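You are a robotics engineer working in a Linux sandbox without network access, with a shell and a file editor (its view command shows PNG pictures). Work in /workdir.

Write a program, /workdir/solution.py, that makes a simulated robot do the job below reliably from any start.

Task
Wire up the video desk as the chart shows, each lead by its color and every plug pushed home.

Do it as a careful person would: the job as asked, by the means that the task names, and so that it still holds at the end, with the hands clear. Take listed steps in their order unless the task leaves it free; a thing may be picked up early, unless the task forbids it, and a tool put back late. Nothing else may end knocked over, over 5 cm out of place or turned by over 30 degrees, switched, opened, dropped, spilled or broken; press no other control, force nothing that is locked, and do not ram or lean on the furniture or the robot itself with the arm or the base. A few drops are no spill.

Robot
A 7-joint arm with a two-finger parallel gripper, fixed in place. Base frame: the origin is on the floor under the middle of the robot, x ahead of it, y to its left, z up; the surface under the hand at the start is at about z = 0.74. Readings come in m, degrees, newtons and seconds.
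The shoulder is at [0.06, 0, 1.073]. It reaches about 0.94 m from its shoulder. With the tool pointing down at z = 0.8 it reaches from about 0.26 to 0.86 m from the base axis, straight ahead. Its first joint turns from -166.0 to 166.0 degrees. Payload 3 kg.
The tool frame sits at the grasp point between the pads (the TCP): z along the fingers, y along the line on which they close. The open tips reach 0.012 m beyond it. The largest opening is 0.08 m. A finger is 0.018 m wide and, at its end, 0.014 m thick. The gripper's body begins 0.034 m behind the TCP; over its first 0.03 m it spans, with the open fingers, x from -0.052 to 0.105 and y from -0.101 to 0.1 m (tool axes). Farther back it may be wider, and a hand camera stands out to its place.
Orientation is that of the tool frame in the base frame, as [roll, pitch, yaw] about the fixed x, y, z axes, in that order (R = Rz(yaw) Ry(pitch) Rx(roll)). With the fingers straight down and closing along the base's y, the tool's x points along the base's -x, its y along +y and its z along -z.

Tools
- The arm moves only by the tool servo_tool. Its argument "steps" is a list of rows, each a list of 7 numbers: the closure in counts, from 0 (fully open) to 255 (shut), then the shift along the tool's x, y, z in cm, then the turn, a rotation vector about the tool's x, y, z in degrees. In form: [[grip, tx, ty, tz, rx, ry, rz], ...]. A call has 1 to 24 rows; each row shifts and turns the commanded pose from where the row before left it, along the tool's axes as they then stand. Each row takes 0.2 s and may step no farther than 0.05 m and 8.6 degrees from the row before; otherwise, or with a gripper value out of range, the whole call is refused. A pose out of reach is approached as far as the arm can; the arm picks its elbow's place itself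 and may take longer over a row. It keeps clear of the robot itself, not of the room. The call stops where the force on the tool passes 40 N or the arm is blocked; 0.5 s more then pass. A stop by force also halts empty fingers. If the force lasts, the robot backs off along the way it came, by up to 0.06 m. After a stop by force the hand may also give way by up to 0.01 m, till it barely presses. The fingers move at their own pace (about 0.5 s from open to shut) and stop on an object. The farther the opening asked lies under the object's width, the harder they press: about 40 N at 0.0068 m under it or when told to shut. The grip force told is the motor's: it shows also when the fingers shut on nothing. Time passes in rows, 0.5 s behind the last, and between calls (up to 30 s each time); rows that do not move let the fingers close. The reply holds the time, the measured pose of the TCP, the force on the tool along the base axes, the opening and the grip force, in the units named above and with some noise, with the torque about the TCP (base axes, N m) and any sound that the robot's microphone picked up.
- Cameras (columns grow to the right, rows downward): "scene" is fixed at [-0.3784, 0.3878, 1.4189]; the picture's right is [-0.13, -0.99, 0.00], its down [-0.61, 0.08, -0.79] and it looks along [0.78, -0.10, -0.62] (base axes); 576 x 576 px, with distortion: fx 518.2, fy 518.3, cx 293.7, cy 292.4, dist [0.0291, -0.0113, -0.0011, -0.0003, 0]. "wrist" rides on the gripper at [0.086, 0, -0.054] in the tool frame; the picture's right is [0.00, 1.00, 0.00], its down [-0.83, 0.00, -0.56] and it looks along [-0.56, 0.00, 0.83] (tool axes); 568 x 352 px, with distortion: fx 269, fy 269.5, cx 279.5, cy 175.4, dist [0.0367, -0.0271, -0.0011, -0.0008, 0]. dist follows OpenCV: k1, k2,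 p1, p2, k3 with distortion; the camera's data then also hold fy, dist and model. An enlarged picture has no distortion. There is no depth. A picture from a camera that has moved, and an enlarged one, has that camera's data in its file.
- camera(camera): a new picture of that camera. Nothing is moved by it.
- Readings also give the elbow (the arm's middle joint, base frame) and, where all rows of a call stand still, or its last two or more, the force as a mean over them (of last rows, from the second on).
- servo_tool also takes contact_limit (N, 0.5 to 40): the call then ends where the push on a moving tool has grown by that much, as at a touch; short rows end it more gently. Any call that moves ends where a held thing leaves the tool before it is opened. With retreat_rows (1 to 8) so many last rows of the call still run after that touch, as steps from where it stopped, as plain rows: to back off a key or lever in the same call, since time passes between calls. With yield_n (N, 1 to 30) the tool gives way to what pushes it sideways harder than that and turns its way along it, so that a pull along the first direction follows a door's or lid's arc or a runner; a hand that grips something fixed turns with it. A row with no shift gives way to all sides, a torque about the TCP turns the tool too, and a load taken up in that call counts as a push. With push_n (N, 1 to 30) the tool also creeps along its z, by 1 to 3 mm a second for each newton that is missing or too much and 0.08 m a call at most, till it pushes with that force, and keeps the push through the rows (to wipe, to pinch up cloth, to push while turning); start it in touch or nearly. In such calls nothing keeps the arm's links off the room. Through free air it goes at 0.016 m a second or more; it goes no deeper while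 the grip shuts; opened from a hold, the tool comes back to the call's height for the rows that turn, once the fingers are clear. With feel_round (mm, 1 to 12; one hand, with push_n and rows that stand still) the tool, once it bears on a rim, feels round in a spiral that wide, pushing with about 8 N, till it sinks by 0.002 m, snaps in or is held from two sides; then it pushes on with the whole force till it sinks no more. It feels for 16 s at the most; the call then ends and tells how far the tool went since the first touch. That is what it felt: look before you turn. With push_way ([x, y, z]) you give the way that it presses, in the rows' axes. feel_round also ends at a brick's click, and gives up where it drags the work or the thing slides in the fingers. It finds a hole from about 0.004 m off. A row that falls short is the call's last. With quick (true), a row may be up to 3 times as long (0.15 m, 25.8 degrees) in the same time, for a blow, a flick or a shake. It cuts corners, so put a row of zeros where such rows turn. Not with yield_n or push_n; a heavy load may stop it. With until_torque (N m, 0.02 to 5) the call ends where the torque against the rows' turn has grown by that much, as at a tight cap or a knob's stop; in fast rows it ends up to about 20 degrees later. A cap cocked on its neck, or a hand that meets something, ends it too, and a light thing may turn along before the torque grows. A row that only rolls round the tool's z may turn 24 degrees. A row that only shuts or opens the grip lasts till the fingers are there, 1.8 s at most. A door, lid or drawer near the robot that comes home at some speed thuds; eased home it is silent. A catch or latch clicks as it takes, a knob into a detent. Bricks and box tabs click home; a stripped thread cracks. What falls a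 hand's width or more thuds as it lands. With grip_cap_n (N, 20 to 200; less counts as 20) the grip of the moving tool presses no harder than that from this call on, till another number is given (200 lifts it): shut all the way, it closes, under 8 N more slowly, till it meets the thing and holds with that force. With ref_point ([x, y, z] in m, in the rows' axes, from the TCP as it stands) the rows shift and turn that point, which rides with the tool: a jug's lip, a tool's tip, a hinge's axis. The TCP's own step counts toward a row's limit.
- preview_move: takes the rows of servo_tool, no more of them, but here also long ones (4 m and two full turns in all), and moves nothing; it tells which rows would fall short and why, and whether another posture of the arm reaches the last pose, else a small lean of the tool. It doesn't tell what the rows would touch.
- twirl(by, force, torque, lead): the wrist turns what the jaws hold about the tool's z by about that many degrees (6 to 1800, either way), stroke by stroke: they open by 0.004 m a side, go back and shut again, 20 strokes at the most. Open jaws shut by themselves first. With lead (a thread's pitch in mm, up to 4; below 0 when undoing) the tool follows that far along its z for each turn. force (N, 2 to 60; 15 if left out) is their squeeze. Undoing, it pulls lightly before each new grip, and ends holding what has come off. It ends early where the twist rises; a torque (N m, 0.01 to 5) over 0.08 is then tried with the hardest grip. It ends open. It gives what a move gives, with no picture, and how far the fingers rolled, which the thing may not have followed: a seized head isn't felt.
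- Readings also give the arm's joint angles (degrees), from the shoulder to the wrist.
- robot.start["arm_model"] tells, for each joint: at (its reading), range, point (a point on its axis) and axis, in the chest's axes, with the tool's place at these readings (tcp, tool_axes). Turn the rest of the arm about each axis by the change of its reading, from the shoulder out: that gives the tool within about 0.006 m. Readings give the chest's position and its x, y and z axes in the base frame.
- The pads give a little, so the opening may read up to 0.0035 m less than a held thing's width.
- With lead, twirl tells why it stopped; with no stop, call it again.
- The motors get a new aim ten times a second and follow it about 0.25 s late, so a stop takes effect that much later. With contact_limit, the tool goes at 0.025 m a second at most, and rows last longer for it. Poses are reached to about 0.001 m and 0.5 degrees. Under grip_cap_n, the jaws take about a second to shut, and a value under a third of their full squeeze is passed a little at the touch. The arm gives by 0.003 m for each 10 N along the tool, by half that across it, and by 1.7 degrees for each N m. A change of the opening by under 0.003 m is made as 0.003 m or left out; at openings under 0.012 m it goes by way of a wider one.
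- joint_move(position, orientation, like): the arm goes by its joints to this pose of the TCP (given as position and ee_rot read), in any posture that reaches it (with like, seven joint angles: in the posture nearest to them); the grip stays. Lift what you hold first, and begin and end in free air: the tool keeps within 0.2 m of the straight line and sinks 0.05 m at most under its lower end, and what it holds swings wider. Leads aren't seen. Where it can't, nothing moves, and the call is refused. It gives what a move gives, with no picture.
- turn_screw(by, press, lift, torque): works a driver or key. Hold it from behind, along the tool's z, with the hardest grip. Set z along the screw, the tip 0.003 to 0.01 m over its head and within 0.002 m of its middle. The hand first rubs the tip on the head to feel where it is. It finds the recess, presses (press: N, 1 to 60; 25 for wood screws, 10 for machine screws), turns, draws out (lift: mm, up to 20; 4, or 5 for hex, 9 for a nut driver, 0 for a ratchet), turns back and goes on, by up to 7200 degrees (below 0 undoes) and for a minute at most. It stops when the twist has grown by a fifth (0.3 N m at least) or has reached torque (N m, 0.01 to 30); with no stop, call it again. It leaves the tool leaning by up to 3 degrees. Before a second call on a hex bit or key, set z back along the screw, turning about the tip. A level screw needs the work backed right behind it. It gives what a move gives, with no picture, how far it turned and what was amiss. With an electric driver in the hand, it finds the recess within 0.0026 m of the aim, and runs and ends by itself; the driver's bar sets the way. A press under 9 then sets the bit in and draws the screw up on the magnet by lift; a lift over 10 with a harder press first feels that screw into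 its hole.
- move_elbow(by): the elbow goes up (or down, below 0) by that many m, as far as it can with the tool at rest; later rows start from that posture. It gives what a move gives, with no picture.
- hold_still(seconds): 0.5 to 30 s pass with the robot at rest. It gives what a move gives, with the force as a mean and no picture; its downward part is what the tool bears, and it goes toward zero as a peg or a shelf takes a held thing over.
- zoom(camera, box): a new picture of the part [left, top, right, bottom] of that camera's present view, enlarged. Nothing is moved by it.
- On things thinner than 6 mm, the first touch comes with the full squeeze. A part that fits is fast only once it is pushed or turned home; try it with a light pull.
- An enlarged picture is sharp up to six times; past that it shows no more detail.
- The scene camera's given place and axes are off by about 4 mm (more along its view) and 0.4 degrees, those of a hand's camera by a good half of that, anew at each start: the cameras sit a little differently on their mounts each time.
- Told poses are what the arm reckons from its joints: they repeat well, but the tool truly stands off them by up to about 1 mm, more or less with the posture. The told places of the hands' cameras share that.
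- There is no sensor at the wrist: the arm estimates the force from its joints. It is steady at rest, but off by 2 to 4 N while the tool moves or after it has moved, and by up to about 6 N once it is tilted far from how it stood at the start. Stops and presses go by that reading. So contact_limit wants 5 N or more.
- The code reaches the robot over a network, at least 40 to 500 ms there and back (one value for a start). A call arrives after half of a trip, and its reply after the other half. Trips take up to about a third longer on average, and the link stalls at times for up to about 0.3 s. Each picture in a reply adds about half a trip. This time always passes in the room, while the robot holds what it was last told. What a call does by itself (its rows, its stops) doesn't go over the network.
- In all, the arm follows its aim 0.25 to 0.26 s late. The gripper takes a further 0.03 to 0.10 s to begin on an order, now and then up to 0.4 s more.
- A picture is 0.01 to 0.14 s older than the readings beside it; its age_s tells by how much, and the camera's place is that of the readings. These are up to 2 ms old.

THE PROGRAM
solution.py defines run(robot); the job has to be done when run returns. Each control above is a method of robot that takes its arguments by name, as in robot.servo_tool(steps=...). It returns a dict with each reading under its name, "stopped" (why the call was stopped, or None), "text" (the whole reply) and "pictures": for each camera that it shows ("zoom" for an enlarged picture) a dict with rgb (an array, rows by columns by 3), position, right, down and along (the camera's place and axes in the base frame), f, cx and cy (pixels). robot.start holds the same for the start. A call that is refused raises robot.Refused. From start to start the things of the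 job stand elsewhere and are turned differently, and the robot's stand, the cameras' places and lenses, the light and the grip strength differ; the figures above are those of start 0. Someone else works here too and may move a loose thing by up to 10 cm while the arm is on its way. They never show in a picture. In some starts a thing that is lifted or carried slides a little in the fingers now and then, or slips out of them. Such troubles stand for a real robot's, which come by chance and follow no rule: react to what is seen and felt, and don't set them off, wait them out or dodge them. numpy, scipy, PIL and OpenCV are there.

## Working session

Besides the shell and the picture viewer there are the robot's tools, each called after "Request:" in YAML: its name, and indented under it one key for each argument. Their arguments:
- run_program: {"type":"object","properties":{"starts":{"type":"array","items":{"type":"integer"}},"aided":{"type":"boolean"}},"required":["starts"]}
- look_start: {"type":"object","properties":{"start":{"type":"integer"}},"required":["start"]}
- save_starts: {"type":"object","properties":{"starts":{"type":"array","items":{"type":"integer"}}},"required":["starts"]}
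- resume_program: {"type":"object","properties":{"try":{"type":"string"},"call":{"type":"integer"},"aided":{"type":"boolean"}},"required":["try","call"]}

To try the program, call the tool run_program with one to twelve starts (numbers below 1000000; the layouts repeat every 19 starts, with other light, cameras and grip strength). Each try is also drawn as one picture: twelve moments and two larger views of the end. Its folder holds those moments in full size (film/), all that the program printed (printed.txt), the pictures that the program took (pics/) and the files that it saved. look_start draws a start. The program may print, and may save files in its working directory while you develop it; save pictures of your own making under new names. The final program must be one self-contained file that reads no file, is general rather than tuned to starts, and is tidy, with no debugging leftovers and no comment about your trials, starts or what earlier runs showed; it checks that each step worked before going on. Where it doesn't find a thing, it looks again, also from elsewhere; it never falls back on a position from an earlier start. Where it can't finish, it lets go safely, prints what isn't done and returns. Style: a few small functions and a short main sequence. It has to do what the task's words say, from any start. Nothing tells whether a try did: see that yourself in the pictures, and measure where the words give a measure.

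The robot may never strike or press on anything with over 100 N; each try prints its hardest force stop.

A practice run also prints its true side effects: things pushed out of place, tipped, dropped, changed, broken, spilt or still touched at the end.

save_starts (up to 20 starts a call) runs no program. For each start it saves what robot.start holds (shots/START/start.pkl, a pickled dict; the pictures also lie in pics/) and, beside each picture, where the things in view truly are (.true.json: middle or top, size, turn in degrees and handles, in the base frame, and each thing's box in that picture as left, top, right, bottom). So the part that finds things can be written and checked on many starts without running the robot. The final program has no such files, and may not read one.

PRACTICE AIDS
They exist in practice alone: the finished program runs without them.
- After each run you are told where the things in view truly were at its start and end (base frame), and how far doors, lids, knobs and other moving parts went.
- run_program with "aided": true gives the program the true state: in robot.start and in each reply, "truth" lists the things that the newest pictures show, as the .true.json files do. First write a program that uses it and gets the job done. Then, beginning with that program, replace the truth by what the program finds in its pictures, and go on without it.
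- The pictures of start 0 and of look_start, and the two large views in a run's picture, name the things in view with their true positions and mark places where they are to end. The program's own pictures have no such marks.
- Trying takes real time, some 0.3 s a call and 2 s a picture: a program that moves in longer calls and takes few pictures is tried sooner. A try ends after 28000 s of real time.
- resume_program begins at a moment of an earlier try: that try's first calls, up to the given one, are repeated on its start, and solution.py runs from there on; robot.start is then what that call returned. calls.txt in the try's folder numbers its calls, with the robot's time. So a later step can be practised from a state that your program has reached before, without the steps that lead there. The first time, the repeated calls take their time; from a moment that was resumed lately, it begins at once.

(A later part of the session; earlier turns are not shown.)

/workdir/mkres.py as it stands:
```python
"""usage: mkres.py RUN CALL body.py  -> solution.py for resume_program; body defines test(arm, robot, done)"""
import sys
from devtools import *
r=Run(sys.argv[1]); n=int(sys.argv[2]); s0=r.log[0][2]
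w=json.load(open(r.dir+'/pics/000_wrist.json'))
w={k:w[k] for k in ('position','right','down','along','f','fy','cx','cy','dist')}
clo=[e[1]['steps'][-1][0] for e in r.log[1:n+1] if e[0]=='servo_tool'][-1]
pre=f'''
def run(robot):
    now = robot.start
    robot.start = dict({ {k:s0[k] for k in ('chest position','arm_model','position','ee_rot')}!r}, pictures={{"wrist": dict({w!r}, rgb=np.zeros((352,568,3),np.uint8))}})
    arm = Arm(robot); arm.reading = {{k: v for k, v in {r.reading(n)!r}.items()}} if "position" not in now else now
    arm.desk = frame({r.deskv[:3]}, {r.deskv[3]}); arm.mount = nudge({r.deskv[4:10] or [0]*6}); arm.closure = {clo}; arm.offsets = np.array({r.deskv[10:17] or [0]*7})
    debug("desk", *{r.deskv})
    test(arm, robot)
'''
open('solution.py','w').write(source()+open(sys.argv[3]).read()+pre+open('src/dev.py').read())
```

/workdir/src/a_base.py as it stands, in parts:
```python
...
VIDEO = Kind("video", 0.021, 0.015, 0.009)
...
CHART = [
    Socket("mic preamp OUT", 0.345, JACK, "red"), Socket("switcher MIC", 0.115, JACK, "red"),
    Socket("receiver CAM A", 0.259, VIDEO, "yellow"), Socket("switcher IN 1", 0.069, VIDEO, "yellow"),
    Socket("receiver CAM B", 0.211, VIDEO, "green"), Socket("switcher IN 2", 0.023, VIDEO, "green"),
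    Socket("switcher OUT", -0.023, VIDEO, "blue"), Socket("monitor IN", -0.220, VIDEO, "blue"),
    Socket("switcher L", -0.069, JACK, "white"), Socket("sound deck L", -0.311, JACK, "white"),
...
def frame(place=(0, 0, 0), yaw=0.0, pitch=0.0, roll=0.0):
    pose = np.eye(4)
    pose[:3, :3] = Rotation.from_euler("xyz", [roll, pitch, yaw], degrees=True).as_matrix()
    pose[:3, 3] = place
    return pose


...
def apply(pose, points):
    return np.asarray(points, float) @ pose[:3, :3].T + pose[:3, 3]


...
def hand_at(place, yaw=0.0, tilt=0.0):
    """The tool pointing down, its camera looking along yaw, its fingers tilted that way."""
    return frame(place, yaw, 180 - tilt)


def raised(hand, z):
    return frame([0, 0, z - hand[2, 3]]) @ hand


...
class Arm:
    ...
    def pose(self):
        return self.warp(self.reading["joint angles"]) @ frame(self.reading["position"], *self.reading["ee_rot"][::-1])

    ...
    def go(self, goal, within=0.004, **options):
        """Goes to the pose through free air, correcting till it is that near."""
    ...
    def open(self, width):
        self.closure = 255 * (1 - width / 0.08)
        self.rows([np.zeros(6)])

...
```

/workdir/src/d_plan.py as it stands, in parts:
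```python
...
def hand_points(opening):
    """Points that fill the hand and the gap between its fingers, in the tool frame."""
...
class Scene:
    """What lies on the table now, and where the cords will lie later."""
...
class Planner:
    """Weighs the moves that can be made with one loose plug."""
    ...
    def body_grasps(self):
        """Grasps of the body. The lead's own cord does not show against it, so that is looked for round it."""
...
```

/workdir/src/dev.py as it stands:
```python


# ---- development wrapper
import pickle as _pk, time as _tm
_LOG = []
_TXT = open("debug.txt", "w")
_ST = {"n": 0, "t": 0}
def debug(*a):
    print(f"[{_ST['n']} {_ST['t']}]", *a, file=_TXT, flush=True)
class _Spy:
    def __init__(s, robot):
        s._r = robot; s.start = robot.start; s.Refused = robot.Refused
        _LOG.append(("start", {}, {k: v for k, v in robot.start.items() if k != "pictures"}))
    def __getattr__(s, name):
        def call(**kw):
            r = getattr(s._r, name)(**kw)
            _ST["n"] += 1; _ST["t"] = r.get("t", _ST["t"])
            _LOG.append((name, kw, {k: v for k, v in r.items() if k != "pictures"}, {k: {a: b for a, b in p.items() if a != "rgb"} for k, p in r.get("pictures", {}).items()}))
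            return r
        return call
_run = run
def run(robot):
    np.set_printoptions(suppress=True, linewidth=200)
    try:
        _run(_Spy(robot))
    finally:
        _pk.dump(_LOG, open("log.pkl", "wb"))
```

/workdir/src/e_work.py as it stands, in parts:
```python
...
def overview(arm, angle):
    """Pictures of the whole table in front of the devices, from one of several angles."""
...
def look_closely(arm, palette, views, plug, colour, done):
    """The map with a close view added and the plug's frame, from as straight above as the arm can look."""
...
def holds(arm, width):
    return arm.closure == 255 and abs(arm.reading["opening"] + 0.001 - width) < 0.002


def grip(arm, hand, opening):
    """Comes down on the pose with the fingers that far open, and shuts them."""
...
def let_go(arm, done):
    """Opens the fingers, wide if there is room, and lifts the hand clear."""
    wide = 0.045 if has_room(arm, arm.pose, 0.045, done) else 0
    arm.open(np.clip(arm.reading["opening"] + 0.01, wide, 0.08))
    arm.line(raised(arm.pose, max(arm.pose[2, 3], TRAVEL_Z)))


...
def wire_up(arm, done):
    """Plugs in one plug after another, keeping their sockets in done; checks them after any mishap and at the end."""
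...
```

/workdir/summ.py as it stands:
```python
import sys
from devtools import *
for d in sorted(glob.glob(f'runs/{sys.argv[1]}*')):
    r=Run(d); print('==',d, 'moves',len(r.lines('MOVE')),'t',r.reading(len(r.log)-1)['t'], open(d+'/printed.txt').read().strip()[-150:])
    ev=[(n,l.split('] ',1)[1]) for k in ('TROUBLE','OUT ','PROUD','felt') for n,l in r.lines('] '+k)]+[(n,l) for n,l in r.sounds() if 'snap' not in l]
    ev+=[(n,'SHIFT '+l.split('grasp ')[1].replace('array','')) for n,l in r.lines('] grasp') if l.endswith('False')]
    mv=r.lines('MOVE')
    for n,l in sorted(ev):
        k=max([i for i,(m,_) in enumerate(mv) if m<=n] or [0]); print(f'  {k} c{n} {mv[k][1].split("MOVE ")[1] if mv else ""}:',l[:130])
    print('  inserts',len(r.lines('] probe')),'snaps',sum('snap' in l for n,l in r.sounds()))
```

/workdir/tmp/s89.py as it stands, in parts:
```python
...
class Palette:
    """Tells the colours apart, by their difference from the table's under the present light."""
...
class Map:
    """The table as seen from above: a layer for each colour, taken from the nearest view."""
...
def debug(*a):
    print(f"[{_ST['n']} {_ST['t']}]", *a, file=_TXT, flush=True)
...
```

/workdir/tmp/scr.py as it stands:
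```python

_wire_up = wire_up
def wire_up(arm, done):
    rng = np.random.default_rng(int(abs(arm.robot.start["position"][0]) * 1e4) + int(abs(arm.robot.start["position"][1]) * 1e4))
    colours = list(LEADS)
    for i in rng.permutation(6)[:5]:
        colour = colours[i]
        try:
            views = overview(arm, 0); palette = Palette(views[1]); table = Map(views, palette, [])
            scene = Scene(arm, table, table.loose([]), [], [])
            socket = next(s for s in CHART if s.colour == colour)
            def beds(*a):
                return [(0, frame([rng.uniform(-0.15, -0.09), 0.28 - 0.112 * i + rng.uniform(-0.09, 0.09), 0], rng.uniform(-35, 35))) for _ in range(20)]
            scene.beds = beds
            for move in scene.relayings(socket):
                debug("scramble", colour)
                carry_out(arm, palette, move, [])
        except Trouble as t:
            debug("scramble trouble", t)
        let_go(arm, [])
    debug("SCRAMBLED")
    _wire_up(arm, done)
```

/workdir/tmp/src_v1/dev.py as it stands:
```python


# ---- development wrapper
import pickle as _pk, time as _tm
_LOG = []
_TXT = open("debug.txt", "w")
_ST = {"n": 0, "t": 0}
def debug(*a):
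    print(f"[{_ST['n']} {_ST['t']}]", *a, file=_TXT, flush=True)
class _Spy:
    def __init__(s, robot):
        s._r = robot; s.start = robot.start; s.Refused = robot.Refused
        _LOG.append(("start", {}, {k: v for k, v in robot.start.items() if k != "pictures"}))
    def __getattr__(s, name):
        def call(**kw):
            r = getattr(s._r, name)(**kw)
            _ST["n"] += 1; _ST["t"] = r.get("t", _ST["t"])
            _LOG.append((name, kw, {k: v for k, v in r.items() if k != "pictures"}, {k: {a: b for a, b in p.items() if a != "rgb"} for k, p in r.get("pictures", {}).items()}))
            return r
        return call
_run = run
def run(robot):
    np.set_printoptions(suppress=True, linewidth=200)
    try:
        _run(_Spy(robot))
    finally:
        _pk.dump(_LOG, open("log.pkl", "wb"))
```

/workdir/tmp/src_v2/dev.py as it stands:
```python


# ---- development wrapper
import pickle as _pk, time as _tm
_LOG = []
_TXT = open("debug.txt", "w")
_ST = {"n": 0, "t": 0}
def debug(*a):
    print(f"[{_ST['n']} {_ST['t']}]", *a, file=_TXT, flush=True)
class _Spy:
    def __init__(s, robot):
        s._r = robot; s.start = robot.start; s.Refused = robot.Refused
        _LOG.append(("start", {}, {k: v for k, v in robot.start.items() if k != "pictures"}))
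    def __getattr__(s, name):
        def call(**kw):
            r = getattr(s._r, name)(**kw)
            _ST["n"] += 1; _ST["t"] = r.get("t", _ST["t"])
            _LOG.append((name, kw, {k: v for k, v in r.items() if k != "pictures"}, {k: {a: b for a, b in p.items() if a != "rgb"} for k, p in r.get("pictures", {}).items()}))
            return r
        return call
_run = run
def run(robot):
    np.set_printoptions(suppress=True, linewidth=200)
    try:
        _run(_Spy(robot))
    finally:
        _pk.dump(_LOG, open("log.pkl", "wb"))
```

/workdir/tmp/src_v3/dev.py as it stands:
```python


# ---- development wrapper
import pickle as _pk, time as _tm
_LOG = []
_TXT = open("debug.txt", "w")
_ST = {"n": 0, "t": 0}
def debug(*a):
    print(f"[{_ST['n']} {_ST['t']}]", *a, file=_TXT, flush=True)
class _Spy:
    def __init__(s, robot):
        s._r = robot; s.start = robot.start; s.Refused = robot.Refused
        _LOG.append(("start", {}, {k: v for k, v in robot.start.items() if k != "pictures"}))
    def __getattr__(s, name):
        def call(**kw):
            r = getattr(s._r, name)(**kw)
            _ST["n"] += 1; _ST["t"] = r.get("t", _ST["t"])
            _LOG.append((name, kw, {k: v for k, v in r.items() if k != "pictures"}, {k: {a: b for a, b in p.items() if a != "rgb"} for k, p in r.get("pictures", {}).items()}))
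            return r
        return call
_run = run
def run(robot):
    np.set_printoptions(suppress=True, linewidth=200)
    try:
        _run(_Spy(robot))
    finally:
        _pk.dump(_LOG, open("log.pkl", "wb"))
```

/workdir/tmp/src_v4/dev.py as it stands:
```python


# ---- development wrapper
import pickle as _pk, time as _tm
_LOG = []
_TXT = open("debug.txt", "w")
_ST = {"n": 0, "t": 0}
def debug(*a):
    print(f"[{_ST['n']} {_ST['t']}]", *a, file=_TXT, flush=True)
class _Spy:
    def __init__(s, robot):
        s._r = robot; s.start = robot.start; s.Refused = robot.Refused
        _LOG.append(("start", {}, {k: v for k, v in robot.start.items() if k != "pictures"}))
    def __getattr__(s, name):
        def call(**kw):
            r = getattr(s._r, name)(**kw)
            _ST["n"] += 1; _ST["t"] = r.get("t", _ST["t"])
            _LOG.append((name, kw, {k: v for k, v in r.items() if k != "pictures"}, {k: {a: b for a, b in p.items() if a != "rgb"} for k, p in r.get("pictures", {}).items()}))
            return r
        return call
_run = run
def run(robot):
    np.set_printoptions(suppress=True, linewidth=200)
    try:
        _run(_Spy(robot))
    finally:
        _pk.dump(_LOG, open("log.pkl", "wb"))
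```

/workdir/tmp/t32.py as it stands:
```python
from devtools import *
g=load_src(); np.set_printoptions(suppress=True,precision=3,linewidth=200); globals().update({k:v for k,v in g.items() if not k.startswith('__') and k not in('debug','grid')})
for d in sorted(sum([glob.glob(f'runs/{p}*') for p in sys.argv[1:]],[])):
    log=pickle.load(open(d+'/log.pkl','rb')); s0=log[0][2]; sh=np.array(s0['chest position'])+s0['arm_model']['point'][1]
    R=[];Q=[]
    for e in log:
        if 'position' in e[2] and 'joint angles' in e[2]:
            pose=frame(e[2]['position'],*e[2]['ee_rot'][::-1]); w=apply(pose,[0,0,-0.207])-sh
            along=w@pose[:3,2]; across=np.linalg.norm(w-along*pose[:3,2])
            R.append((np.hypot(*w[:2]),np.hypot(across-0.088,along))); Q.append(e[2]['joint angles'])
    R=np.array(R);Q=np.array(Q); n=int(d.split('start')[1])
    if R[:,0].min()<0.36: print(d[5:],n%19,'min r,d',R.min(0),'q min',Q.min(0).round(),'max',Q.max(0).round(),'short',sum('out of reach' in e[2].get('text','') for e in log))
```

```bash
cd /workdir; grep -n "desk\|MOVE" runs/027_start67/debug.txt | head -3 | cut -c1-80; cat > tmp/body.py <<'E'

def test(arm, robot):
    done = []
    socket = CHART[5]
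    for k in range(9):
        try:
            views = overview(arm, 0); palette = Palette(views[1]); table = Map(views, palette, done)
            loose = table.loose(done)
            table, plug = look_closely(arm, palette, views, loose[socket], socket.colour, done)
            planner = Planner(Scene(arm, table, loose | {socket: plug}, done, []), socket)
            g = next(planner.body_grasps())
            grip(arm, g.hand, g.opening)
            if holds(arm, VIDEO.height):
                debug("ON EDGE"); let_go(arm, done); break
            arm.go(raised(arm.pose, 0.1))
            at = hand_at([-0.11, 0.05, 0.1], tilt=10)
            arm.go(at)
            roll = (-62, -70, -58)[k % 3]
            arm.go(frame([-0.11, 0.05, 0.1], roll=roll) @ hand_at([0, 0, 0], tilt=10))
            low = min(apply(arm.pose, hand_points(0.04))[:, 2])
            arm.go(frame([0, 0, 0.012 - low]) @ arm.pose, contact_limit=8)
            debug("drop from", arm.pose[2, 3])
            arm.open(0.05)
            arm.go(raised(arm.pose, 0.15))
            arm.go(hand_at([-0.11, 0.05, 0.15], tilt=10))
        except Trouble as t:
            debug("fail", t); let_go(arm, done)
    else:
        return
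    wire_up(arm, done)
E
python3 mkres.py 027_start67 28 tmp/body.py; sed -n 26,31p runs/027_start67/calls.txt
```

```text
3:[27 28.6] desk 0.6464178885000722 0.4066040542580718 0.7399633017623526 45.035
7:[35 43.5] MOVE sound deck L
22:[66 98.7] MOVE switcher IN 2
26 28.6 s servo_tool
27 28.7 s zoom
28 34.8 s servo_tool
29 37.1 s servo_tool
30 37.1 s zoom
31 39.8 s servo_tool
```

Request:
resume_program:
  try: "027_start67"
  call: 28

```text
start 67: the program ran to its end; ended at 358 s after 199 calls; force stops 0; side effects: none; picture: runs/032_start67/film.png
truly, at the start (base frame, m): red lead middle [0.186, 0.527, 0.743]; red jack plug middle [0.285, 0.609, 0.747], turned -65.0 degrees; red jack plug middle [0.312, 0.549, 0.747], turned -65.0 degrees; yellow lead middle [0.34, 0.429, 0.743]; yellow video plug middle [0.4, 0.531, 0.747], turned -47.0 degrees; yellow video plug middle [0.445, 0.483, 0.747], turned -47.0 degrees; green lead middle [0.485, 0.36, 0.743]; green video plug middle [0.515, 0.475, 0.747], turned -31.0 degrees; green video plug middle [0.572, 0.441, 0.747], turned -31.0 degrees; blue lead middle [0.494, 0.187, 0.743]; blue video plug middle [0.555, 0.288, 0.747], turned -47.0 degrees; blue video plug middle [0.6, 0.239, 0.747], turned -47.0 degrees; white lead middle [0.63, 0.057, 0.743]; white jack plug middle [0.662, 0.182, 0.747], turned -29.0 degrees; white jack plug middle [0.719, 0.149, 0.747], turned -29.0 degrees; orange lead middle [0.748, -0.039, 0.743]
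truly, at the end (base frame, m): red lead middle [0.186, 0.527, 0.743]; red jack plug middle [0.285, 0.609, 0.747], turned -65.0 degrees; red jack plug middle [0.312, 0.549, 0.747], turned -65.0 degrees; yellow lead middle [0.34, 0.429, 0.743]; yellow video plug middle [0.4, 0.531, 0.747], turned -47.0 degrees; yellow video plug middle [0.445, 0.483, 0.747], turned -47.0 degrees; green lead middle [0.446, 0.355, 0.743]; green video plug middle [0.514, 0.474, 0.747], turned -39.0 degrees; green video plug middle [0.565, 0.358, 0.747], turned -65.0 degrees; blue lead middle [0.494, 0.187, 0.743]; blue video plug middle [0.555, 0.288, 0.747], turned -47.0 degrees; blue video plug middle [0.6, 0.239, 0.747], turned -47.0 degrees; white lead middle [0.63, 0.057, 0.743]; white jack plug middle [0.662, 0.182, 0.747], turned -29.0 degrees; white jack plug middle [0.719, 0.149, 0.747], turned -29.0 degrees; orange lead middle [0.748, -0.039, 0.743]
```

```bash
cd /workdir; cut -c1-100 runs/032*/debug.txt | grep -v hover | tail -22
```

```text
[0 0] desk 0.6464178885000722 0.4066040542580718 0.7399633017623526 45.03571109376271 0.000545237408
[15 58.3] closed 0.02 [0.7, -0.8, -0.6] [-0.0003  0.0004 -0.0009]
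[19 64.9] drop from 0.08747133741388091
[37 94.6] closed 0.0202 [-0.6, -0.9, 0.1] [-0.0002 -0.0003  0.0005]
[41 101.4] drop from 0.0981882808176685
[59 131.6] closed 0.0202 [1.5, -0.1, -0.9] [ 0.0001  0.0007 -0.    ]
[63 138.9] drop from 0.08312069915560794
[81 167.6] closed 0.0202 [1.1, -0.7, 0.3] [-0.0006  0.0004 -0.0001]
[85 174.5] drop from 0.0885056798193451
[103 203.3] closed 0.0202 [0.8, -1.3, -0.9] [ 0.0002 -0.0005  0.0003]
[107 209.9] drop from 0.09768552392326835
[125 239.1] closed 0.0202 [1.3, -0.6, -0.8] [0.0003 0.0008 0.0006]
[129 246.1] drop from 0.08172630784583679
[148 276.7] closed 0.0202 [1.2, -1.0, 0.1] [0.0005 0.0003 0.0002]
[152 283.4] drop from 0.0876067251397924
[170 311.0] closed 0.0202 [1.0, -1.5, 0.0] [-0.0003 -0.0001 -0.0005]
[174 318.0] drop from 0.09767979304031671
[192 346.4] closed 0.0202 [0.9, 0.6, -0.4] [0.0001 0.0006 0.    ]
[196 353.3] drop from 0.08222385229343776
```

```bash
cd /workdir; sed -i 's/(-62, -70, -58)\[k % 3\]/(-80, -90, -97)[k % 3]/; s/at = hand_at(\[-0.11, 0.05, 0.1\]/at = hand_at([-0.11, 0.05, 0.13]/; s/arm.go(frame(\[-0.11, 0.05, 0.1\], roll/arm.go(frame([-0.11, 0.05, 0.13], roll/' tmp/body.py; python3 mkres.py 027_start67 28 tmp/body.py
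```

```text
(no output)
```

Request:
resume_program:
  try: "027_start67"
  call: 28

```text
start 67: the program ran to its end; ended at 779 s after 454 calls; force stops 0; side effects: none; picture: runs/033_start67/film.png
truly, at the start (base frame, m): red lead middle [0.186, 0.527, 0.743]; red jack plug middle [0.285, 0.609, 0.747], turned -65.0 degrees; red jack plug middle [0.312, 0.549, 0.747], turned -65.0 degrees; yellow lead middle [0.34, 0.429, 0.743]; yellow video plug middle [0.4, 0.531, 0.747], turned -47.0 degrees; yellow video plug middle [0.445, 0.483, 0.747], turned -47.0 degrees; green lead middle [0.485, 0.36, 0.743]; green video plug middle [0.515, 0.475, 0.747], turned -31.0 degrees; green video plug middle [0.572, 0.441, 0.747], turned -31.0 degrees; blue lead middle [0.494, 0.187, 0.743]; blue video plug middle [0.555, 0.288, 0.747], turned -47.0 degrees; blue video plug middle [0.6, 0.239, 0.747], turned -47.0 degrees; white lead middle [0.63, 0.057, 0.743]; white jack plug middle [0.662, 0.182, 0.747], turned -29.0 degrees; white jack plug middle [0.719, 0.149, 0.747], turned -29.0 degrees; orange lead middle [0.748, -0.039, 0.743]
truly, at the end (base frame, m): red lead middle [0.402, 0.485, 0.758]; red jack plug middle [0.398, 0.645, 0.776], turned -45.0 degrees; red jack plug middle [0.561, 0.483, 0.776], turned -45.0 degrees; yellow lead middle [0.442, 0.437, 0.757]; yellow video plug middle [0.452, 0.577, 0.776], turned -45.0 degrees; yellow video plug middle [0.586, 0.443, 0.776], turned -45.0 degrees; green lead middle [0.481, 0.399, 0.756]; green video plug middle [0.485, 0.543, 0.776], turned -45.0 degrees; green video plug middle [0.618, 0.41, 0.776], turned -45.0 degrees; blue lead middle [0.647, 0.235, 0.757]; blue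 video plug middle [0.651, 0.378, 0.776], turned -45.0 degrees; blue video plug middle [0.79, 0.239, 0.776], turned -45.0 degrees; white lead middle [0.702, 0.19, 0.757]; white jack plug middle [0.691, 0.353, 0.776], turned -45.0 degrees; white jack plug middle [0.862, 0.182, 0.776], turned -45.0 degrees; orange lead middle [0.733, 0.159, 0.759]
```

```bash
cd /workdir; cut -c1-100 runs/033*/debug.txt | grep -v "hover\|option\|order\|under\|press\|share\|seat" | head -50
```

```text
[0 0] desk 0.6464178885000722 0.4066040542580718 0.7399633017623526 45.03571109376271 0.000545237408
[15 58.0] closed 0.02 [2.1, -1.2, 0.4] [-0.0001 -0.0002  0.0004]
[19 65.9] drop from 0.10648467152325558
[38 96.0] closed 0.015 [0.6, -2.1, 0.2] [-0.0006  0.0009 -0.0005]
[38 96.0] ON EDGE
[48 106.9] MOVE sound deck L
[50 112.5] grasp insert 0.0 0.0 [-0.144 -0.236] -164 [-0.014 -0.004] True
[55 122.0] closed 0.0134 [0.6, -0.4, 1.1] [-0.0002  0.0003  0.0002]
[60 131.1] hold [-1.1  0.3  0.5] [-0.  -0.  -0.3] 0.0134
[64 139.4] probe [-0.0197  0.0001 -0.0009] True 0
[80 158.4] MOVE switcher IN 2
[82 165.7] grasp insert 0.32 0.32 [-0.062  0.059] 153 [-0.013  0.006] True
[87 175.1] closed 0.015 [2.0, -1.7, -0.9] [0.0003 0.0003 0.0009]
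[101 194.9] MOVE switcher OUT
[103 201.9] grasp insert 0.0 0.0 [-0.153 -0.019] 178 [-0.014  0.001] True
[108 211.1] closed 0.0202 [1.3, -1.8, 0.8] [ 0.0007 -0.0001 -0.0004]
[113 219.1] hold [ 1.  -0.1  0.3] [ 0.   1.7 -0. ] 0.0202
[116 226.8] probe [-0.0023  0.0002  0.    ] False 0
[128 240.3] MOVE switcher L
[130 247.2] grasp insert 0.0 0.0 [-0.153 -0.174] -128 [-0.006 -0.007] True
[135 256.8] closed 0.0137 [2.1, -0.7, 0.4] [0.0003 0.0006 0.0004]
[140 267.3] hold [-2.2 -0.1  0.9] [-0.   0.3  0.2] 0.0137
[144 275.7] probe [-0.0205 -0.     -0.0005] False 0
[158 293.4] MOVE monitor IN
[160 300.5] grasp insert 0.32 0.32 [-0.137 -0.105] 139 [-0.02   0.018] True
[165 310.1] closed 0.02 [0.9, -2.2, 0.8] [-0.0005 -0.0003  0.0006]
[170 322.1] hold [ 3.5 -0.2 -1.4] [ 0.1  0.5 -0.1] 0.02
[172 329.1] probe [-0.001  -0.0002 -0.0008] False 0
[185 343.1] MOVE switcher R
[187 351.0] grasp insert 0.0 0.0 [-0.152 -0.316] -159 [-0.008 -0.003] True
[192 360.2] closed 0.0134 [0.9, -1.1, -0.8] [ 0.0001  0.0001 -0.0001]
[197 374.4] hold [-0.9 -0.   0.9] [ 0.   0.1 -0.1] 0.0134
[201 383.1] probe [-0.0182  0.0004  0.0003] False 0
[213 399.0] MOVE sound deck R
[215 406.9] grasp insert 0.0 0.0 [-0.129 -0.337] 118 [-0.007  0.013] True
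[220 416.8] closed 0.0134 [2.3, -1.2, -0.3] [ 0.0006 -0.0001  0.0005]
[225 424.6] hold [-1.6  0.   0.3] [-0.   0.6 -0.4] 0.0137
[229 433.8] probe [-0.0191  0.     -0.0004] True 0
[243 450.5] MOVE receiver CAM A
[245 455.5] grasp insert 0.0 0.0 [-0.09   0.263] 178 [-0.014  0.   ] True
[251 465.9] closed 0.0202 [2.1, -1.2, 0.6] [-0.0002 -0.0008 -0.0001]
[256 472.6] hold [1.3 0.1 0.1] [ 0.   1.8 -0. ] 0.0202
[260 481.5] probe [-0.0007 -0.0001 -0.0008] False 0
[272 494.9] MOVE switcher IN 2
[274 501.1] grasp insert 0.47 0.47 [-0.045  0.071] -178 [-0.014 -0.001] True
[279 510.7] closed 0.0202 [1.6, -0.7, 0.7] [ 0.0001  0.0005 -0.0003]
[284 519.5] hold [2.3 0.3 1. ] [ 0.1  1.9 -0.1] 0.0202
[288 528.2] probe [-0.0024  0.0008 -0.0007] False 0
[300 542.6] MOVE switcher IN 1
[302 549.4] grasp insert 0.0 0.0 [-0.092  0.197] 178 [-0.014  0.   ] True
```

```bash
cd /workdir; cat src/[a-z]_*.py tmp/scr.py src/dev.py > solution.py; python3 -c "import ast;ast.parse(open('solution.py').read())"
```

```text
(no output)
```

Request:
run_program:
  starts: [85,89,104,107,108,95,98,102]

```text
start 85: the program ran to its end; ended at 1230 s after 654 calls; force stops 0; side effects: none; picture: runs/034_start85/film.png
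truly, at the start (base frame, m): red lead middle [0.291, 0.267, 0.743]; red jack plug middle [0.419, 0.256, 0.747], turned -110.0 degrees; red jack plug middle [0.396, 0.194, 0.747], turned -110.0 degrees; yellow lead middle [0.38, 0.1, 0.743]; yellow video plug middle [0.498, 0.095, 0.747], turned -109.0 degrees; yellow video plug middle [0.477, 0.033, 0.747], turned -109.0 degrees; green lead middle [0.444, -0.009, 0.743]; green video plug middle [0.566, -0.009, 0.747], turned -112.0 degrees; green video plug middle [0.54, -0.07, 0.747], turned -112.0 degrees; blue lead middle [0.404, -0.183, 0.743]; blue video plug middle [0.521, -0.168, 0.747], turned -99.0 degrees; blue video plug middle [0.511, -0.233, 0.747], turned -99.0 degrees; white lead middle [0.352, -0.376, 0.743]; white jack plug middle [0.462, -0.31, 0.747], turned -74.0 degrees; white jack plug middle [0.481, -0.374, 0.747], turned -74.0 degrees; orange lead middle [0.315, -0.47, 0.743]
truly, at the end (base frame, m): red lead middle [0.478, 0.112, 0.759]; red jack plug middle [0.588, 0.225, 0.776], turned -90.0 degrees; red jack plug middle [0.588, -0.005, 0.776], turned -90.0 degrees; yellow lead middle [0.472, 0.044, 0.757]; yellow video plug middle [0.577, 0.139, 0.776], turned -90.0 degrees; yellow video plug middle [0.577, -0.05, 0.776], turned -90.0 degrees; green lead middle [0.472, -0.008, 0.757]; green video plug middle [0.577, 0.091, 0.776], turned -90.0 degrees; green video plug middle [0.577, -0.097, 0.776], turned -91.0 degrees; blue lead middle [0.473, -0.238, 0.757]; blue video plug middle [0.577, -0.143, 0.776], turned -90.0 degrees; blue video plug middle [0.577, -0.339, 0.776], turned -91.0 degrees; white lead middle [0.481, -0.308, 0.759]; white jack plug middle [0.588, -0.189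, 0.776], turned -90.0 degrees; white jack plug middle [0.588, -0.431, 0.776], turned -90.0 degrees; orange lead middle [0.482, -0.353, 0.756]
All plugs are home.

start 89: the program ran to its end; ended at 1301 s after 638 calls; force stops 0; side effects: none; picture: runs/034_start89/film.png
truly, at the start (base frame, m): red lead middle [0.439, -0.066, 0.743]; red jack plug middle [0.531, -0.155, 0.747], turned -149.0 degrees; red jack plug middle [0.475, -0.189, 0.747], turned -149.0 degrees; yellow lead middle [0.338, -0.25, 0.743]; yellow video plug middle [0.453, -0.28, 0.747], turned -121.0 degrees; yellow video plug middle [0.419, -0.336, 0.747], turned -121.0 degrees; green lead middle [0.27, -0.36, 0.743]; green video plug middle [0.363, -0.433, 0.747], turned -144.0 degrees; green video plug middle [0.31, -0.471, 0.747], turned -144.0 degrees; blue lead middle [0.059, -0.438, 0.743]; blue video plug middle [0.182, -0.44, 0.747], turned -104.0 degrees; blue video plug middle [0.153, -0.493, 0.747], turned -103.0 degrees; white lead middle [0.046, -0.533, 0.744]; white jack plug middle [0.149, -0.606, 0.747], turned -138.0 degrees; white jack plug middle [0.114, -0.637, 0.747], turned -133.0 degrees; orange lead middle [-0.069, -0.656, 0.743]
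truly, at the end (base frame, m): red lead middle [0.414, -0.263, 0.759]; red jack plug middle [0.412, -0.419, 0.776], turned -135.0 degrees; yellow lead middle [0.362, -0.306, 0.758]; yellow video plug middle [0.507, -0.31, 0.776], turned -135.0 degrees; yellow video plug middle [0.372, -0.445, 0.776], turned -135.0 degrees; green lead middle [0.334, -0.334, 0.758]; green video plug middle [0.472, -0.344, 0.776], turned -135.0 degrees; green video plug middle [0.34, -0.477, 0.776], turned -136.0 degrees; blue lead middle [0.166, -0.504, 0.757]; blue video plug middle [0.307, -0.51, 0.776], turned -135.0 degrees; blue video plug middle [0.168, -0.648, 0.776], turned -136.0 degrees; white lead middle [0.12, -0.561, 0.757]; white jack plug middle [0.282, -0.549, 0.776], turned -135.0 degrees; white jack plug middle [0.111, -0.72, 0.776], turned -135.0 degrees; orange lead middle [0.09, -0.59, 0.759]; orange jack plug middle [0.25, -0.582, 0.776], turned -135.0 degrees
All plugs are home.

start 104: the program ran to its end; ended at 968 s after 541 calls; force stops 2, the hardest at 40 N; side effects: none; picture: runs/034_start104/film.png
truly, at the start (base frame, m): red lead middle [0.292, 0.267, 0.743]; red jack plug middle [0.419, 0.255, 0.747], turned -110.0 degrees; red jack plug middle [0.396, 0.194, 0.747], turned -110.0 degrees; yellow lead middle [0.38, 0.1, 0.743]; yellow video plug middle [0.498, 0.095, 0.747], turned -109.0 degrees; yellow video plug middle [0.477, 0.032, 0.747], turned -109.0 degrees; green lead middle [0.444, -0.01, 0.743]; green video plug middle [0.566, -0.01, 0.747], turned -112.0 degrees; green video plug middle [0.54, -0.071, 0.747], turned -112.0 degrees; blue lead middle [0.404, -0.183, 0.743]; blue video plug middle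 [0.521, -0.168, 0.747], turned -99.0 degrees; blue video plug middle [0.511, -0.234, 0.747], turned -99.0 degrees; white lead middle [0.352, -0.376, 0.743]; white jack plug middle [0.462, -0.31, 0.747], turned -74.0 degrees; white jack plug middle [0.481, -0.374, 0.747], turned -74.0 degrees; orange lead middle [0.315, -0.47, 0.743]
truly, at the end (base frame, m): red lead middle [0.478, 0.108, 0.76]; red jack plug middle [0.588, 0.225, 0.776], turned -90.0 degrees; red jack plug middle [0.588, -0.005, 0.776], turned -90.0 degrees; yellow lead middle [0.472, 0.048, 0.756]; yellow video plug middle [0.577, 0.139, 0.776], turned -90.0 degrees; yellow video plug middle [0.577, -0.051, 0.776], turned -90.0 degrees; green lead middle [0.472, -0.01, 0.757]; green video plug middle [0.577, 0.09, 0.776], turned -89.0 degrees; green video plug middle [0.577, -0.097, 0.776], turned -91.0 degrees; blue lead middle [0.474, -0.241, 0.756]; blue video plug middle [0.577, -0.143, 0.776], turned -90.0 degrees; blue video plug middle [0.577, -0.34, 0.776], turned -90.0 degrees; white lead middle [0.48, -0.312, 0.76]; white jack plug middle [0.588, -0.189, 0.776], turned -90.0 degrees; white jack plug middle [0.588, -0.431, 0.776], turned -90.0 degrees; orange lead middle [0.487, -0.361, 0.767]
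All plugs are home.

start 107: the program ran to its end; ended at 1178 s after 620 calls; force stops 0; side effects: none; picture: runs/034_start107/film.png
truly, at the start (base frame, m): red lead middle [0.331, 0.175, 0.743]; red jack plug middle [0.415, 0.272, 0.747], turned -56.0 degrees; red jack plug middle [0.452, 0.217, 0.747], turned -56.0 degrees; yellow lead middle [0.41, 0.092, 0.743]; yellow video plug middle [0.518, 0.14, 0.747], turned -82.0 degrees; yellow video plug middle [0.527, 0.075, 0.747], turned -82.0 degrees; green lead middle [0.398, -0.046, 0.743]; green video plug middle [0.501, 0.012, 0.747], turned -77.0 degrees; green video plug middle [0.516, -0.052, 0.747], turned -77.0 degrees; blue lead middle [0.433, -0.166, 0.743]; blue video plug middle [0.551, -0.162, 0.747], turned -104.0 degrees; blue video plug middle [0.535, -0.226, 0.747], turned -104.0 degrees; white lead middle [0.424, -0.397, 0.743]; white jack plug middle [0.511, -0.303, 0.747], turned -57.0 degrees; white jack plug middle [0.546, -0.358, 0.747], turned -57.0 degrees; orange lead middle [0.41, -0.585, 0.743]
truly, at the end (base frame, m): red lead middle [0.478, 0.113, 0.758]; red jack plug middle [0.588, 0.225, 0.776], turned -90.0 degrees; red jack plug middle [0.588, -0.005, 0.776], turned -90.0 degrees; yellow lead middle [0.473, 0.039, 0.755]; yellow video plug middle [0.577, 0.139, 0.776], turned -90.0 degrees; yellow video plug middle [0.577, -0.051, 0.776], turned -90.0 degrees; green lead middle [0.471, -0.001, 0.759]; green video plug middle [0.577, 0.091, 0.776], turned -90.0 degrees; green video plug middle [0.577, -0.097, 0.776], turned -90.0 degrees; blue lead middle [0.473, -0.243, 0.756]; blue video plug middle [0.577, -0.143, 0.776], turned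 -90.0 degrees; blue video plug middle [0.577, -0.34, 0.776], turned -90.0 degrees; white lead middle [0.481, -0.311, 0.758]; white jack plug middle [0.588, -0.189, 0.776], turned -90.0 degrees; white jack plug middle [0.588, -0.431, 0.776], turned -90.0 degrees; orange lead middle [0.48, -0.354, 0.76]
All plugs are home.

start 108: the program ran to its end; ended at 1092 s after 583 calls; force stops 1, the hardest at 40 N; side effects: none; picture: runs/034_start108/film.png
truly, at the start (base frame, m): red lead middle [0.439, -0.066, 0.743]; red jack plug middle [0.531, -0.155, 0.747], turned -149.0 degrees; red jack plug middle [0.475, -0.189, 0.747], turned -149.0 degrees; yellow lead middle [0.338, -0.25, 0.743]; yellow video plug middle [0.453, -0.28, 0.747], turned -121.0 degrees; yellow video plug middle [0.419, -0.336, 0.747], turned -121.0 degrees; green lead middle [0.27, -0.36, 0.743]; green video plug middle [0.363, -0.433, 0.747], turned -144.0 degrees; green video plug middle [0.31, -0.471, 0.747], turned -144.0 degrees; blue lead middle [0.059, -0.438, 0.743]; blue video plug middle [0.182, -0.44, 0.747], turned -104.0 degrees; blue video plug middle [0.153, -0.494, 0.747], turned -103.0 degrees; white lead middle [0.046, -0.533, 0.744]; white jack plug middle [0.149, -0.606, 0.747], turned -138.0 degrees; white jack plug middle [0.114, -0.637, 0.747], turned -133.0 degrees; orange lead middle [-0.069, -0.656, 0.743]
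truly, at the end (base frame, m): red lead middle [0.415, -0.261, 0.759]; red jack plug middle [0.575, -0.257, 0.776], turned -135.0 degrees; red jack plug middle [0.412, -0.419, 0.776], turned -135.0 degrees; yellow lead middle [0.367, -0.301, 0.757]; yellow video plug middle [0.506, -0.31, 0.776], turned -135.0 degrees; yellow video plug middle [0.372, -0.444, 0.775], turned -135.0 degrees; green lead middle [0.331, -0.336, 0.757]; green video plug middle [0.473, -0.344, 0.776], turned -135.0 degrees; green video plug middle [0.34, -0.477, 0.776], turned -136.0 degrees; blue lead middle [0.164, -0.505, 0.757]; blue video plug middle [0.307, -0.51, 0.776], turned -135.0 degrees; blue video plug middle [0.168, -0.649, 0.776], turned -135.0 degrees; white lead middle [0.12, -0.56, 0.757]; white jack plug middle [0.282, -0.549, 0.776], turned -135.0 degrees; white jack plug middle [0.111, -0.72, 0.776], turned -135.0 degrees; orange lead middle [0.089, -0.592, 0.758]
All plugs are home.

start 95: the program ran to its end; ended at 1353 s after 741 calls; force stops 1, the hardest at 40 N; side effects: none; picture: runs/034_start95/film.png
truly, at the start (base frame, m): red lead middle [0.047, 0.44, 0.743]; red jack plug middle [0.106, 0.553, 0.747], turned -43.0 degrees; red jack plug middle [0.154, 0.509, 0.747], turned -43.0 degrees; yellow lead middle [0.169, 0.433, 0.743]; yellow video plug middle [0.266, 0.501, 0.747], turned -71.0 degrees; yellow video plug middle [0.287, 0.439, 0.747], turned -71.0 degrees; green lead middle [0.284, 0.355, 0.743]; green video plug middle [0.378, 0.426, 0.747], turned -69.0 degrees; green video plug middle [0.401, 0.364, 0.747], turned -69.0 degrees; blue lead middle [0.368, 0.274, 0.743]; blue video plug middle [0.467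, 0.338, 0.747], turned -73.0 degrees; blue video plug middle [0.486, 0.275, 0.747], turned -73.0 degrees; white lead middle [0.449, 0.076, 0.743]; white jack plug middle [0.531, 0.174, 0.747], turned -55.0 degrees; white jack plug middle [0.569, 0.12, 0.747], turned -55.0 degrees; orange lead middle [0.544, -0.074, 0.742]
truly, at the end (base frame, m): red lead middle [0.263, 0.485, 0.76]; red jack plug middle [0.257, 0.645, 0.776], turned -45.0 degrees; red jack plug middle [0.419, 0.483, 0.776], turned -45.0 degrees; yellow lead middle [0.3, 0.438, 0.757]; yellow video plug middle [0.31, 0.577, 0.776], turned -44.0 degrees; yellow video plug middle [0.444, 0.443, 0.776], turned -45.0 degrees; green lead middle [0.337, 0.401, 0.757]; green video plug middle [0.344, 0.543, 0.776], turned -44.0 degrees; green video plug middle [0.477, 0.41, 0.776], turned -45.0 degrees; blue lead middle [0.505, 0.236, 0.756]; blue video plug middle [0.509, 0.378, 0.776], turned -45.0 degrees; blue video plug middle [0.649, 0.238, 0.776], turned -45.0 degrees; white lead middle [0.558, 0.192, 0.758]; white jack plug middle [0.549, 0.352, 0.776], turned -45.0 degrees; white jack plug middle [0.72, 0.182, 0.776], turned -45.0 degrees; orange lead middle [0.593, 0.158, 0.758]
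All plugs are home.

start 98: the program ran to its end; ended at 1349 s after 663 calls; force stops 21, the hardest at 63 N; side effects: vd white lead is still touched; picture: runs/034_start98/film.png
truly, at the start (base frame, m): red lead middle [0.074, 0.476, 0.743]; red jack plug middle [0.116, 0.597, 0.747], turned -34.0 degrees; red jack plug middle [0.171, 0.561, 0.747], turned -35.0 degrees; yellow lead middle [0.188, 0.463, 0.743]; yellow video plug middle [0.291, 0.522, 0.747], turned -77.0 degrees; yellow video plug middle [0.306, 0.457, 0.747], turned -77.0 degrees; green lead middle [0.371, 0.339, 0.743]; green video plug middle [0.437, 0.437, 0.747], turned -50.0 degrees; green video plug middle [0.48, 0.387, 0.747], turned -50.0 degrees; blue lead middle [0.463, 0.184, 0.743]; blue video plug middle [0.479, 0.301, 0.747], turned -24.0 degrees; blue video plug middle [0.54, 0.274, 0.747], turned -24.0 degrees; white lead middle [0.542, 0.075, 0.746]; white jack plug middle [0.564, 0.197, 0.747], turned -20.0 degrees; white jack plug middle [0.626, 0.174, 0.747], turned -20.0 degrees; orange lead middle [0.452, -0.016, 0.741]
truly, at the end (base frame, m): red lead middle [0.259, 0.487, 0.759]; red jack plug middle [0.257, 0.645, 0.776], turned -45.0 degrees; red jack plug middle [0.419, 0.483, 0.776], turned -45.0 degrees; yellow lead middle [0.298, 0.44, 0.757]; yellow video plug middle [0.31, 0.577, 0.776], turned -45.0 degrees; yellow video plug middle [0.444, 0.443, 0.776], turned -45.0 degrees; green lead middle [0.336, 0.402, 0.757]; green video plug middle [0.344, 0.543, 0.776], turned -45.0 degrees; green video plug middle [0.477, 0.411, 0.776], turned -45.0 degrees; blue lead middle [0.505, 0.235, 0.756]; blue video plug middle [0.51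, 0.378, 0.776], turned -45.0 degrees; blue video plug middle [0.649, 0.239, 0.776], turned -45.0 degrees; white lead middle [0.594, 0.202, 0.832]; white jack plug middle [0.549, 0.352, 0.776], turned -44.0 degrees; white jack plug middle [0.72, 0.181, 0.776], turned -45.0 degrees; orange lead middle [0.523, 0.21, 0.778]
Not done: the arm was stopped: stopped in row 2: the force on the tool passed its limit at 63 N (the readings are from after the stop); the commanded pose is now the measured one. Empty sockets: sound deck R.

start 102: the program ran to its end; ended at 1950 s after 1563 calls; force stops 0; side effects: vd green lead a is still touched; picture: runs/034_start102/film.png
truly, at the start (base frame, m): red lead middle [0.077, 0.568, 0.743]; red jack plug middle [0.174, 0.652, 0.747], turned -64.0 degrees; red jack plug middle [0.203, 0.592, 0.747], turned -64.0 degrees; yellow lead middle [0.335, 0.372, 0.743]; yellow video plug middle [0.371, 0.485, 0.747], turned -34.0 degrees; yellow video plug middle [0.425, 0.448, 0.747], turned -34.0 degrees; green lead middle [0.324, 0.242, 0.744]; green video plug middle [0.345, 0.359, 0.748], turned -27.0 degrees; green video plug middle [0.404, 0.327, 0.747], turned -27.0 degrees; blue lead middle [0.395, 0.152, 0.744]; blue video plug middle [0.454, 0.254, 0.747], turned -46.0 degrees; blue video plug middle [0.5, 0.206, 0.748], turned -47.0 degrees; white lead middle [0.486, 0.179, 0.743]; white jack plug middle [0.581, 0.265, 0.747], turned -63.0 degrees; white jack plug middle [0.611, 0.207, 0.747], turned -63.0 degrees; orange lead middle [0.554, 0.034, 0.743]
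truly, at the end (base frame, m): red lead middle [0.261, 0.485, 0.759]; red jack plug middle [0.257, 0.645, 0.776], turned -45.0 degrees; red jack plug middle [0.419, 0.483, 0.776], turned -45.0 degrees; yellow lead middle [0.303, 0.435, 0.756]; yellow video plug middle [0.31, 0.577, 0.776], turned -45.0 degrees; yellow video plug middle [0.444, 0.443, 0.776], turned -45.0 degrees; green lead middle [0.302, 0.33, 0.755]; green video plug middle [0.161, 0.229, 0.699], turned -83.0 degrees; green video plug middle [0.477, 0.41, 0.776], turned 134.0 degrees; blue lead middle [0.503, 0.238, 0.756]; blue video plug middle [0.51, 0.378, 0.776], turned -45.0 degrees; blue video plug middle [0.649, 0.239, 0.776], turned -46.0 degrees; white lead middle [0.559, 0.192, 0.758]; white jack plug middle [0.549, 0.353, 0.776], turned -45.0 degrees; white jack plug middle [0.72, 0.182, 0.776], turned -46.0 degrees; orange lead middle [0.593, 0.157, 0.758]
Not done: no plug can be taken. Empty sockets: receiver CAM B.
```

```bash
cd /workdir; python3 summ.py 034 | cut -c1-140 | grep -v SHIFT | awk '{k=$0; sub(/^ *[0-9]+ c[0-9]+/,"",k); if(k!=p) print; p=k}'; python3 tmp/t32.py 034; grep -c "] scramble " runs/034*/debug.txt
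```

```text
== runs/034_start102 moves 54 t 1950.3 Not done: no plug can be taken. Empty sockets: receiver CAM B.
  13 c501 none: TROUBLE no plug can be taken
  inserts 11 snaps 11
== runs/034_start104 moves 15 t 967.4 All plugs are home.
  inserts 12 snaps 12
== runs/034_start107 moves 17 t 1178.2 All plugs are home.
  12 c480 receiver CAM B: TROUBLE the arm does not get there
  inserts 12 snaps 12
== runs/034_start108 moves 16 t 1091.6 All plugs are home.
  inserts 12 snaps 12
== runs/034_start85 moves 20 t 1229.8 All plugs are home.
  7 c333 sound deck R: TROUBLE the fingers met something
  inserts 12 snaps 12
== runs/034_start89 moves 19 t 1300.7 All plugs are home.
  6 c302 monitor IN: TROUBLE the fingers met something
  inserts 12 snaps 12
== runs/034_start95 moves 25 t 1352.7 All plugs are home.
  0 c153 switcher IN 1: TROUBLE the fingers met something
  11 c371 mic preamp OUT: TROUBLE the fingers met something
  17 c527 receiver CAM A: TROUBLE the fingers met something
  inserts 12 snaps 12
== runs/034_start98 moves 17 t 1349.0  on the tool passed its limit at 63 N (the readings are from after the stop); the commanded pose is no
  16 c581 sound deck R: TROUBLE the arm was stopped: stopped in row 3: the force on the tool passed its limit at 45 N (the
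  16 c585 sound deck R: TROUBLE the arm was stopped: stopped in row 3: the force on the tool passed its limit at 48 N (the
  16 c589 sound deck R: TROUBLE the arm was stopped: stopped in row 3: the force on the tool passed its limit at 50 N (the
  16 c593 sound deck R: TROUBLE the arm was stopped: stopped in row 2: the force on the tool passed its limit at 47 N (the
  16 c597 sound deck R: TROUBLE the arm was stopped: stopped in row 2: the force on the tool passed its limit at 48 N (the
  16 c601 sound deck R: TROUBLE the arm was stopped: stopped in row 2: the force on the tool passed its limit at 60 N (the
  16 c605 sound deck R: TROUBLE the arm was stopped: stopped in row 2: the force on the tool passed its limit at 46 N (the
  16 c609 sound deck R: TROUBLE the arm was stopped: stopped in row 2: the force on the tool passed its limit at 47 N (the
  16 c613 sound deck R: TROUBLE the arm was stopped: stopped in row 2: the force on the tool passed its limit at 45 N (the
  16 c617 sound deck R: TROUBLE the arm was stopped: stopped in row 2: the force on the tool passed its limit at 47 N (the
  16 c621 sound deck R: TROUBLE the arm was stopped: stopped in row 2: the force on the tool passed its limit at 48 N (the
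  16 c625 sound deck R: TROUBLE the arm was stopped: stopped in row 2: the force on the tool passed its limit at 56 N (the
  16 c629 sound deck R: TROUBLE the arm was stopped: stopped in row 2: the force on the tool passed its limit at 47 N (the
  16 c633 sound deck R: TROUBLE the arm was stopped: stopped in row 2: the force on the tool passed its limit at 48 N (the
  16 c637 sound deck R: TROUBLE the arm was stopped: stopped in row 2: the force on the tool passed its limit at 57 N (the
  16 c641 sound deck R: TROUBLE the arm was stopped: stopped in row 2: the force on the tool passed its limit at 47 N (the
  16 c645 sound deck R: TROUBLE the arm was stopped: stopped in row 2: the force on the tool passed its limit at 50 N (the
  16 c649 sound deck R: TROUBLE the arm was stopped: stopped in row 2: the force on the tool passed its limit at 47 N (the
  16 c661 sound deck R: TROUBLE the arm was stopped: stopped in row 2: the force on the tool passed its limit at 63 N (the
  inserts 11 snaps 11
034_start102 7 min r,d [0.316 0.238] q min [ -30.  -48.  -51.   80.  -61.  -13. -129.] max [118.  47. 101. 169.  59.  86. 119.] short 0
034_start104 9 min r,d [0.297 0.236] q min [-143.  -49. -115.   81.  -96.  -20. -168.] max [ 92.  48. 160. 167.  83.  82. 114.] short 0
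034_start107 12 min r,d [0.296 0.223] q min [-158.  -60. -121.   79.  -89.  -33. -189.] max [148.  55. 126. 170. 164.  88. 118.] short 4
034_start108 13 min r,d [0.316 0.232] q min [-164.  -67.  -60.   64.  -83.  -16. -191.] max [ 39.  54. 122. 166. 102.  97. 118.] short 0
034_start85 9 min r,d [0.299 0.23 ] q min [ -93.  -45.  -48.   81. -102.  -19. -135.] max [ 68.  52. 113. 169. 103.  83. 119.] short 0
034_start89 13 min r,d [0.317 0.234] q min [-165.  -52.  -71.   65.  -74.  -18. -175.] max [ 51.  53. 155. 168.  99.  88. 120.] short 0
034_start95 0 min r,d [0.337 0.249] q min [  -8.  -43. -142.   81.  -56.  -14. -133.] max [149.  46.  75. 167.  78.  85. 119.] short 0
034_start98 3 min r,d [0.342 0.27 ] q min [ -44.  -37. -146.   81.  -69.  -12. -148.] max [148.  48. 117. 164.  68.  83. 116.] short 0
runs/034_start102/debug.txt:5
runs/034_start104/debug.txt:3
runs/034_start107/debug.txt:4
runs/034_start108/debug.txt:4
runs/034_start85/debug.txt:4
runs/034_start89/debug.txt:5
runs/034_start95/debug.txt:6
runs/034_start98/debug.txt:5
```

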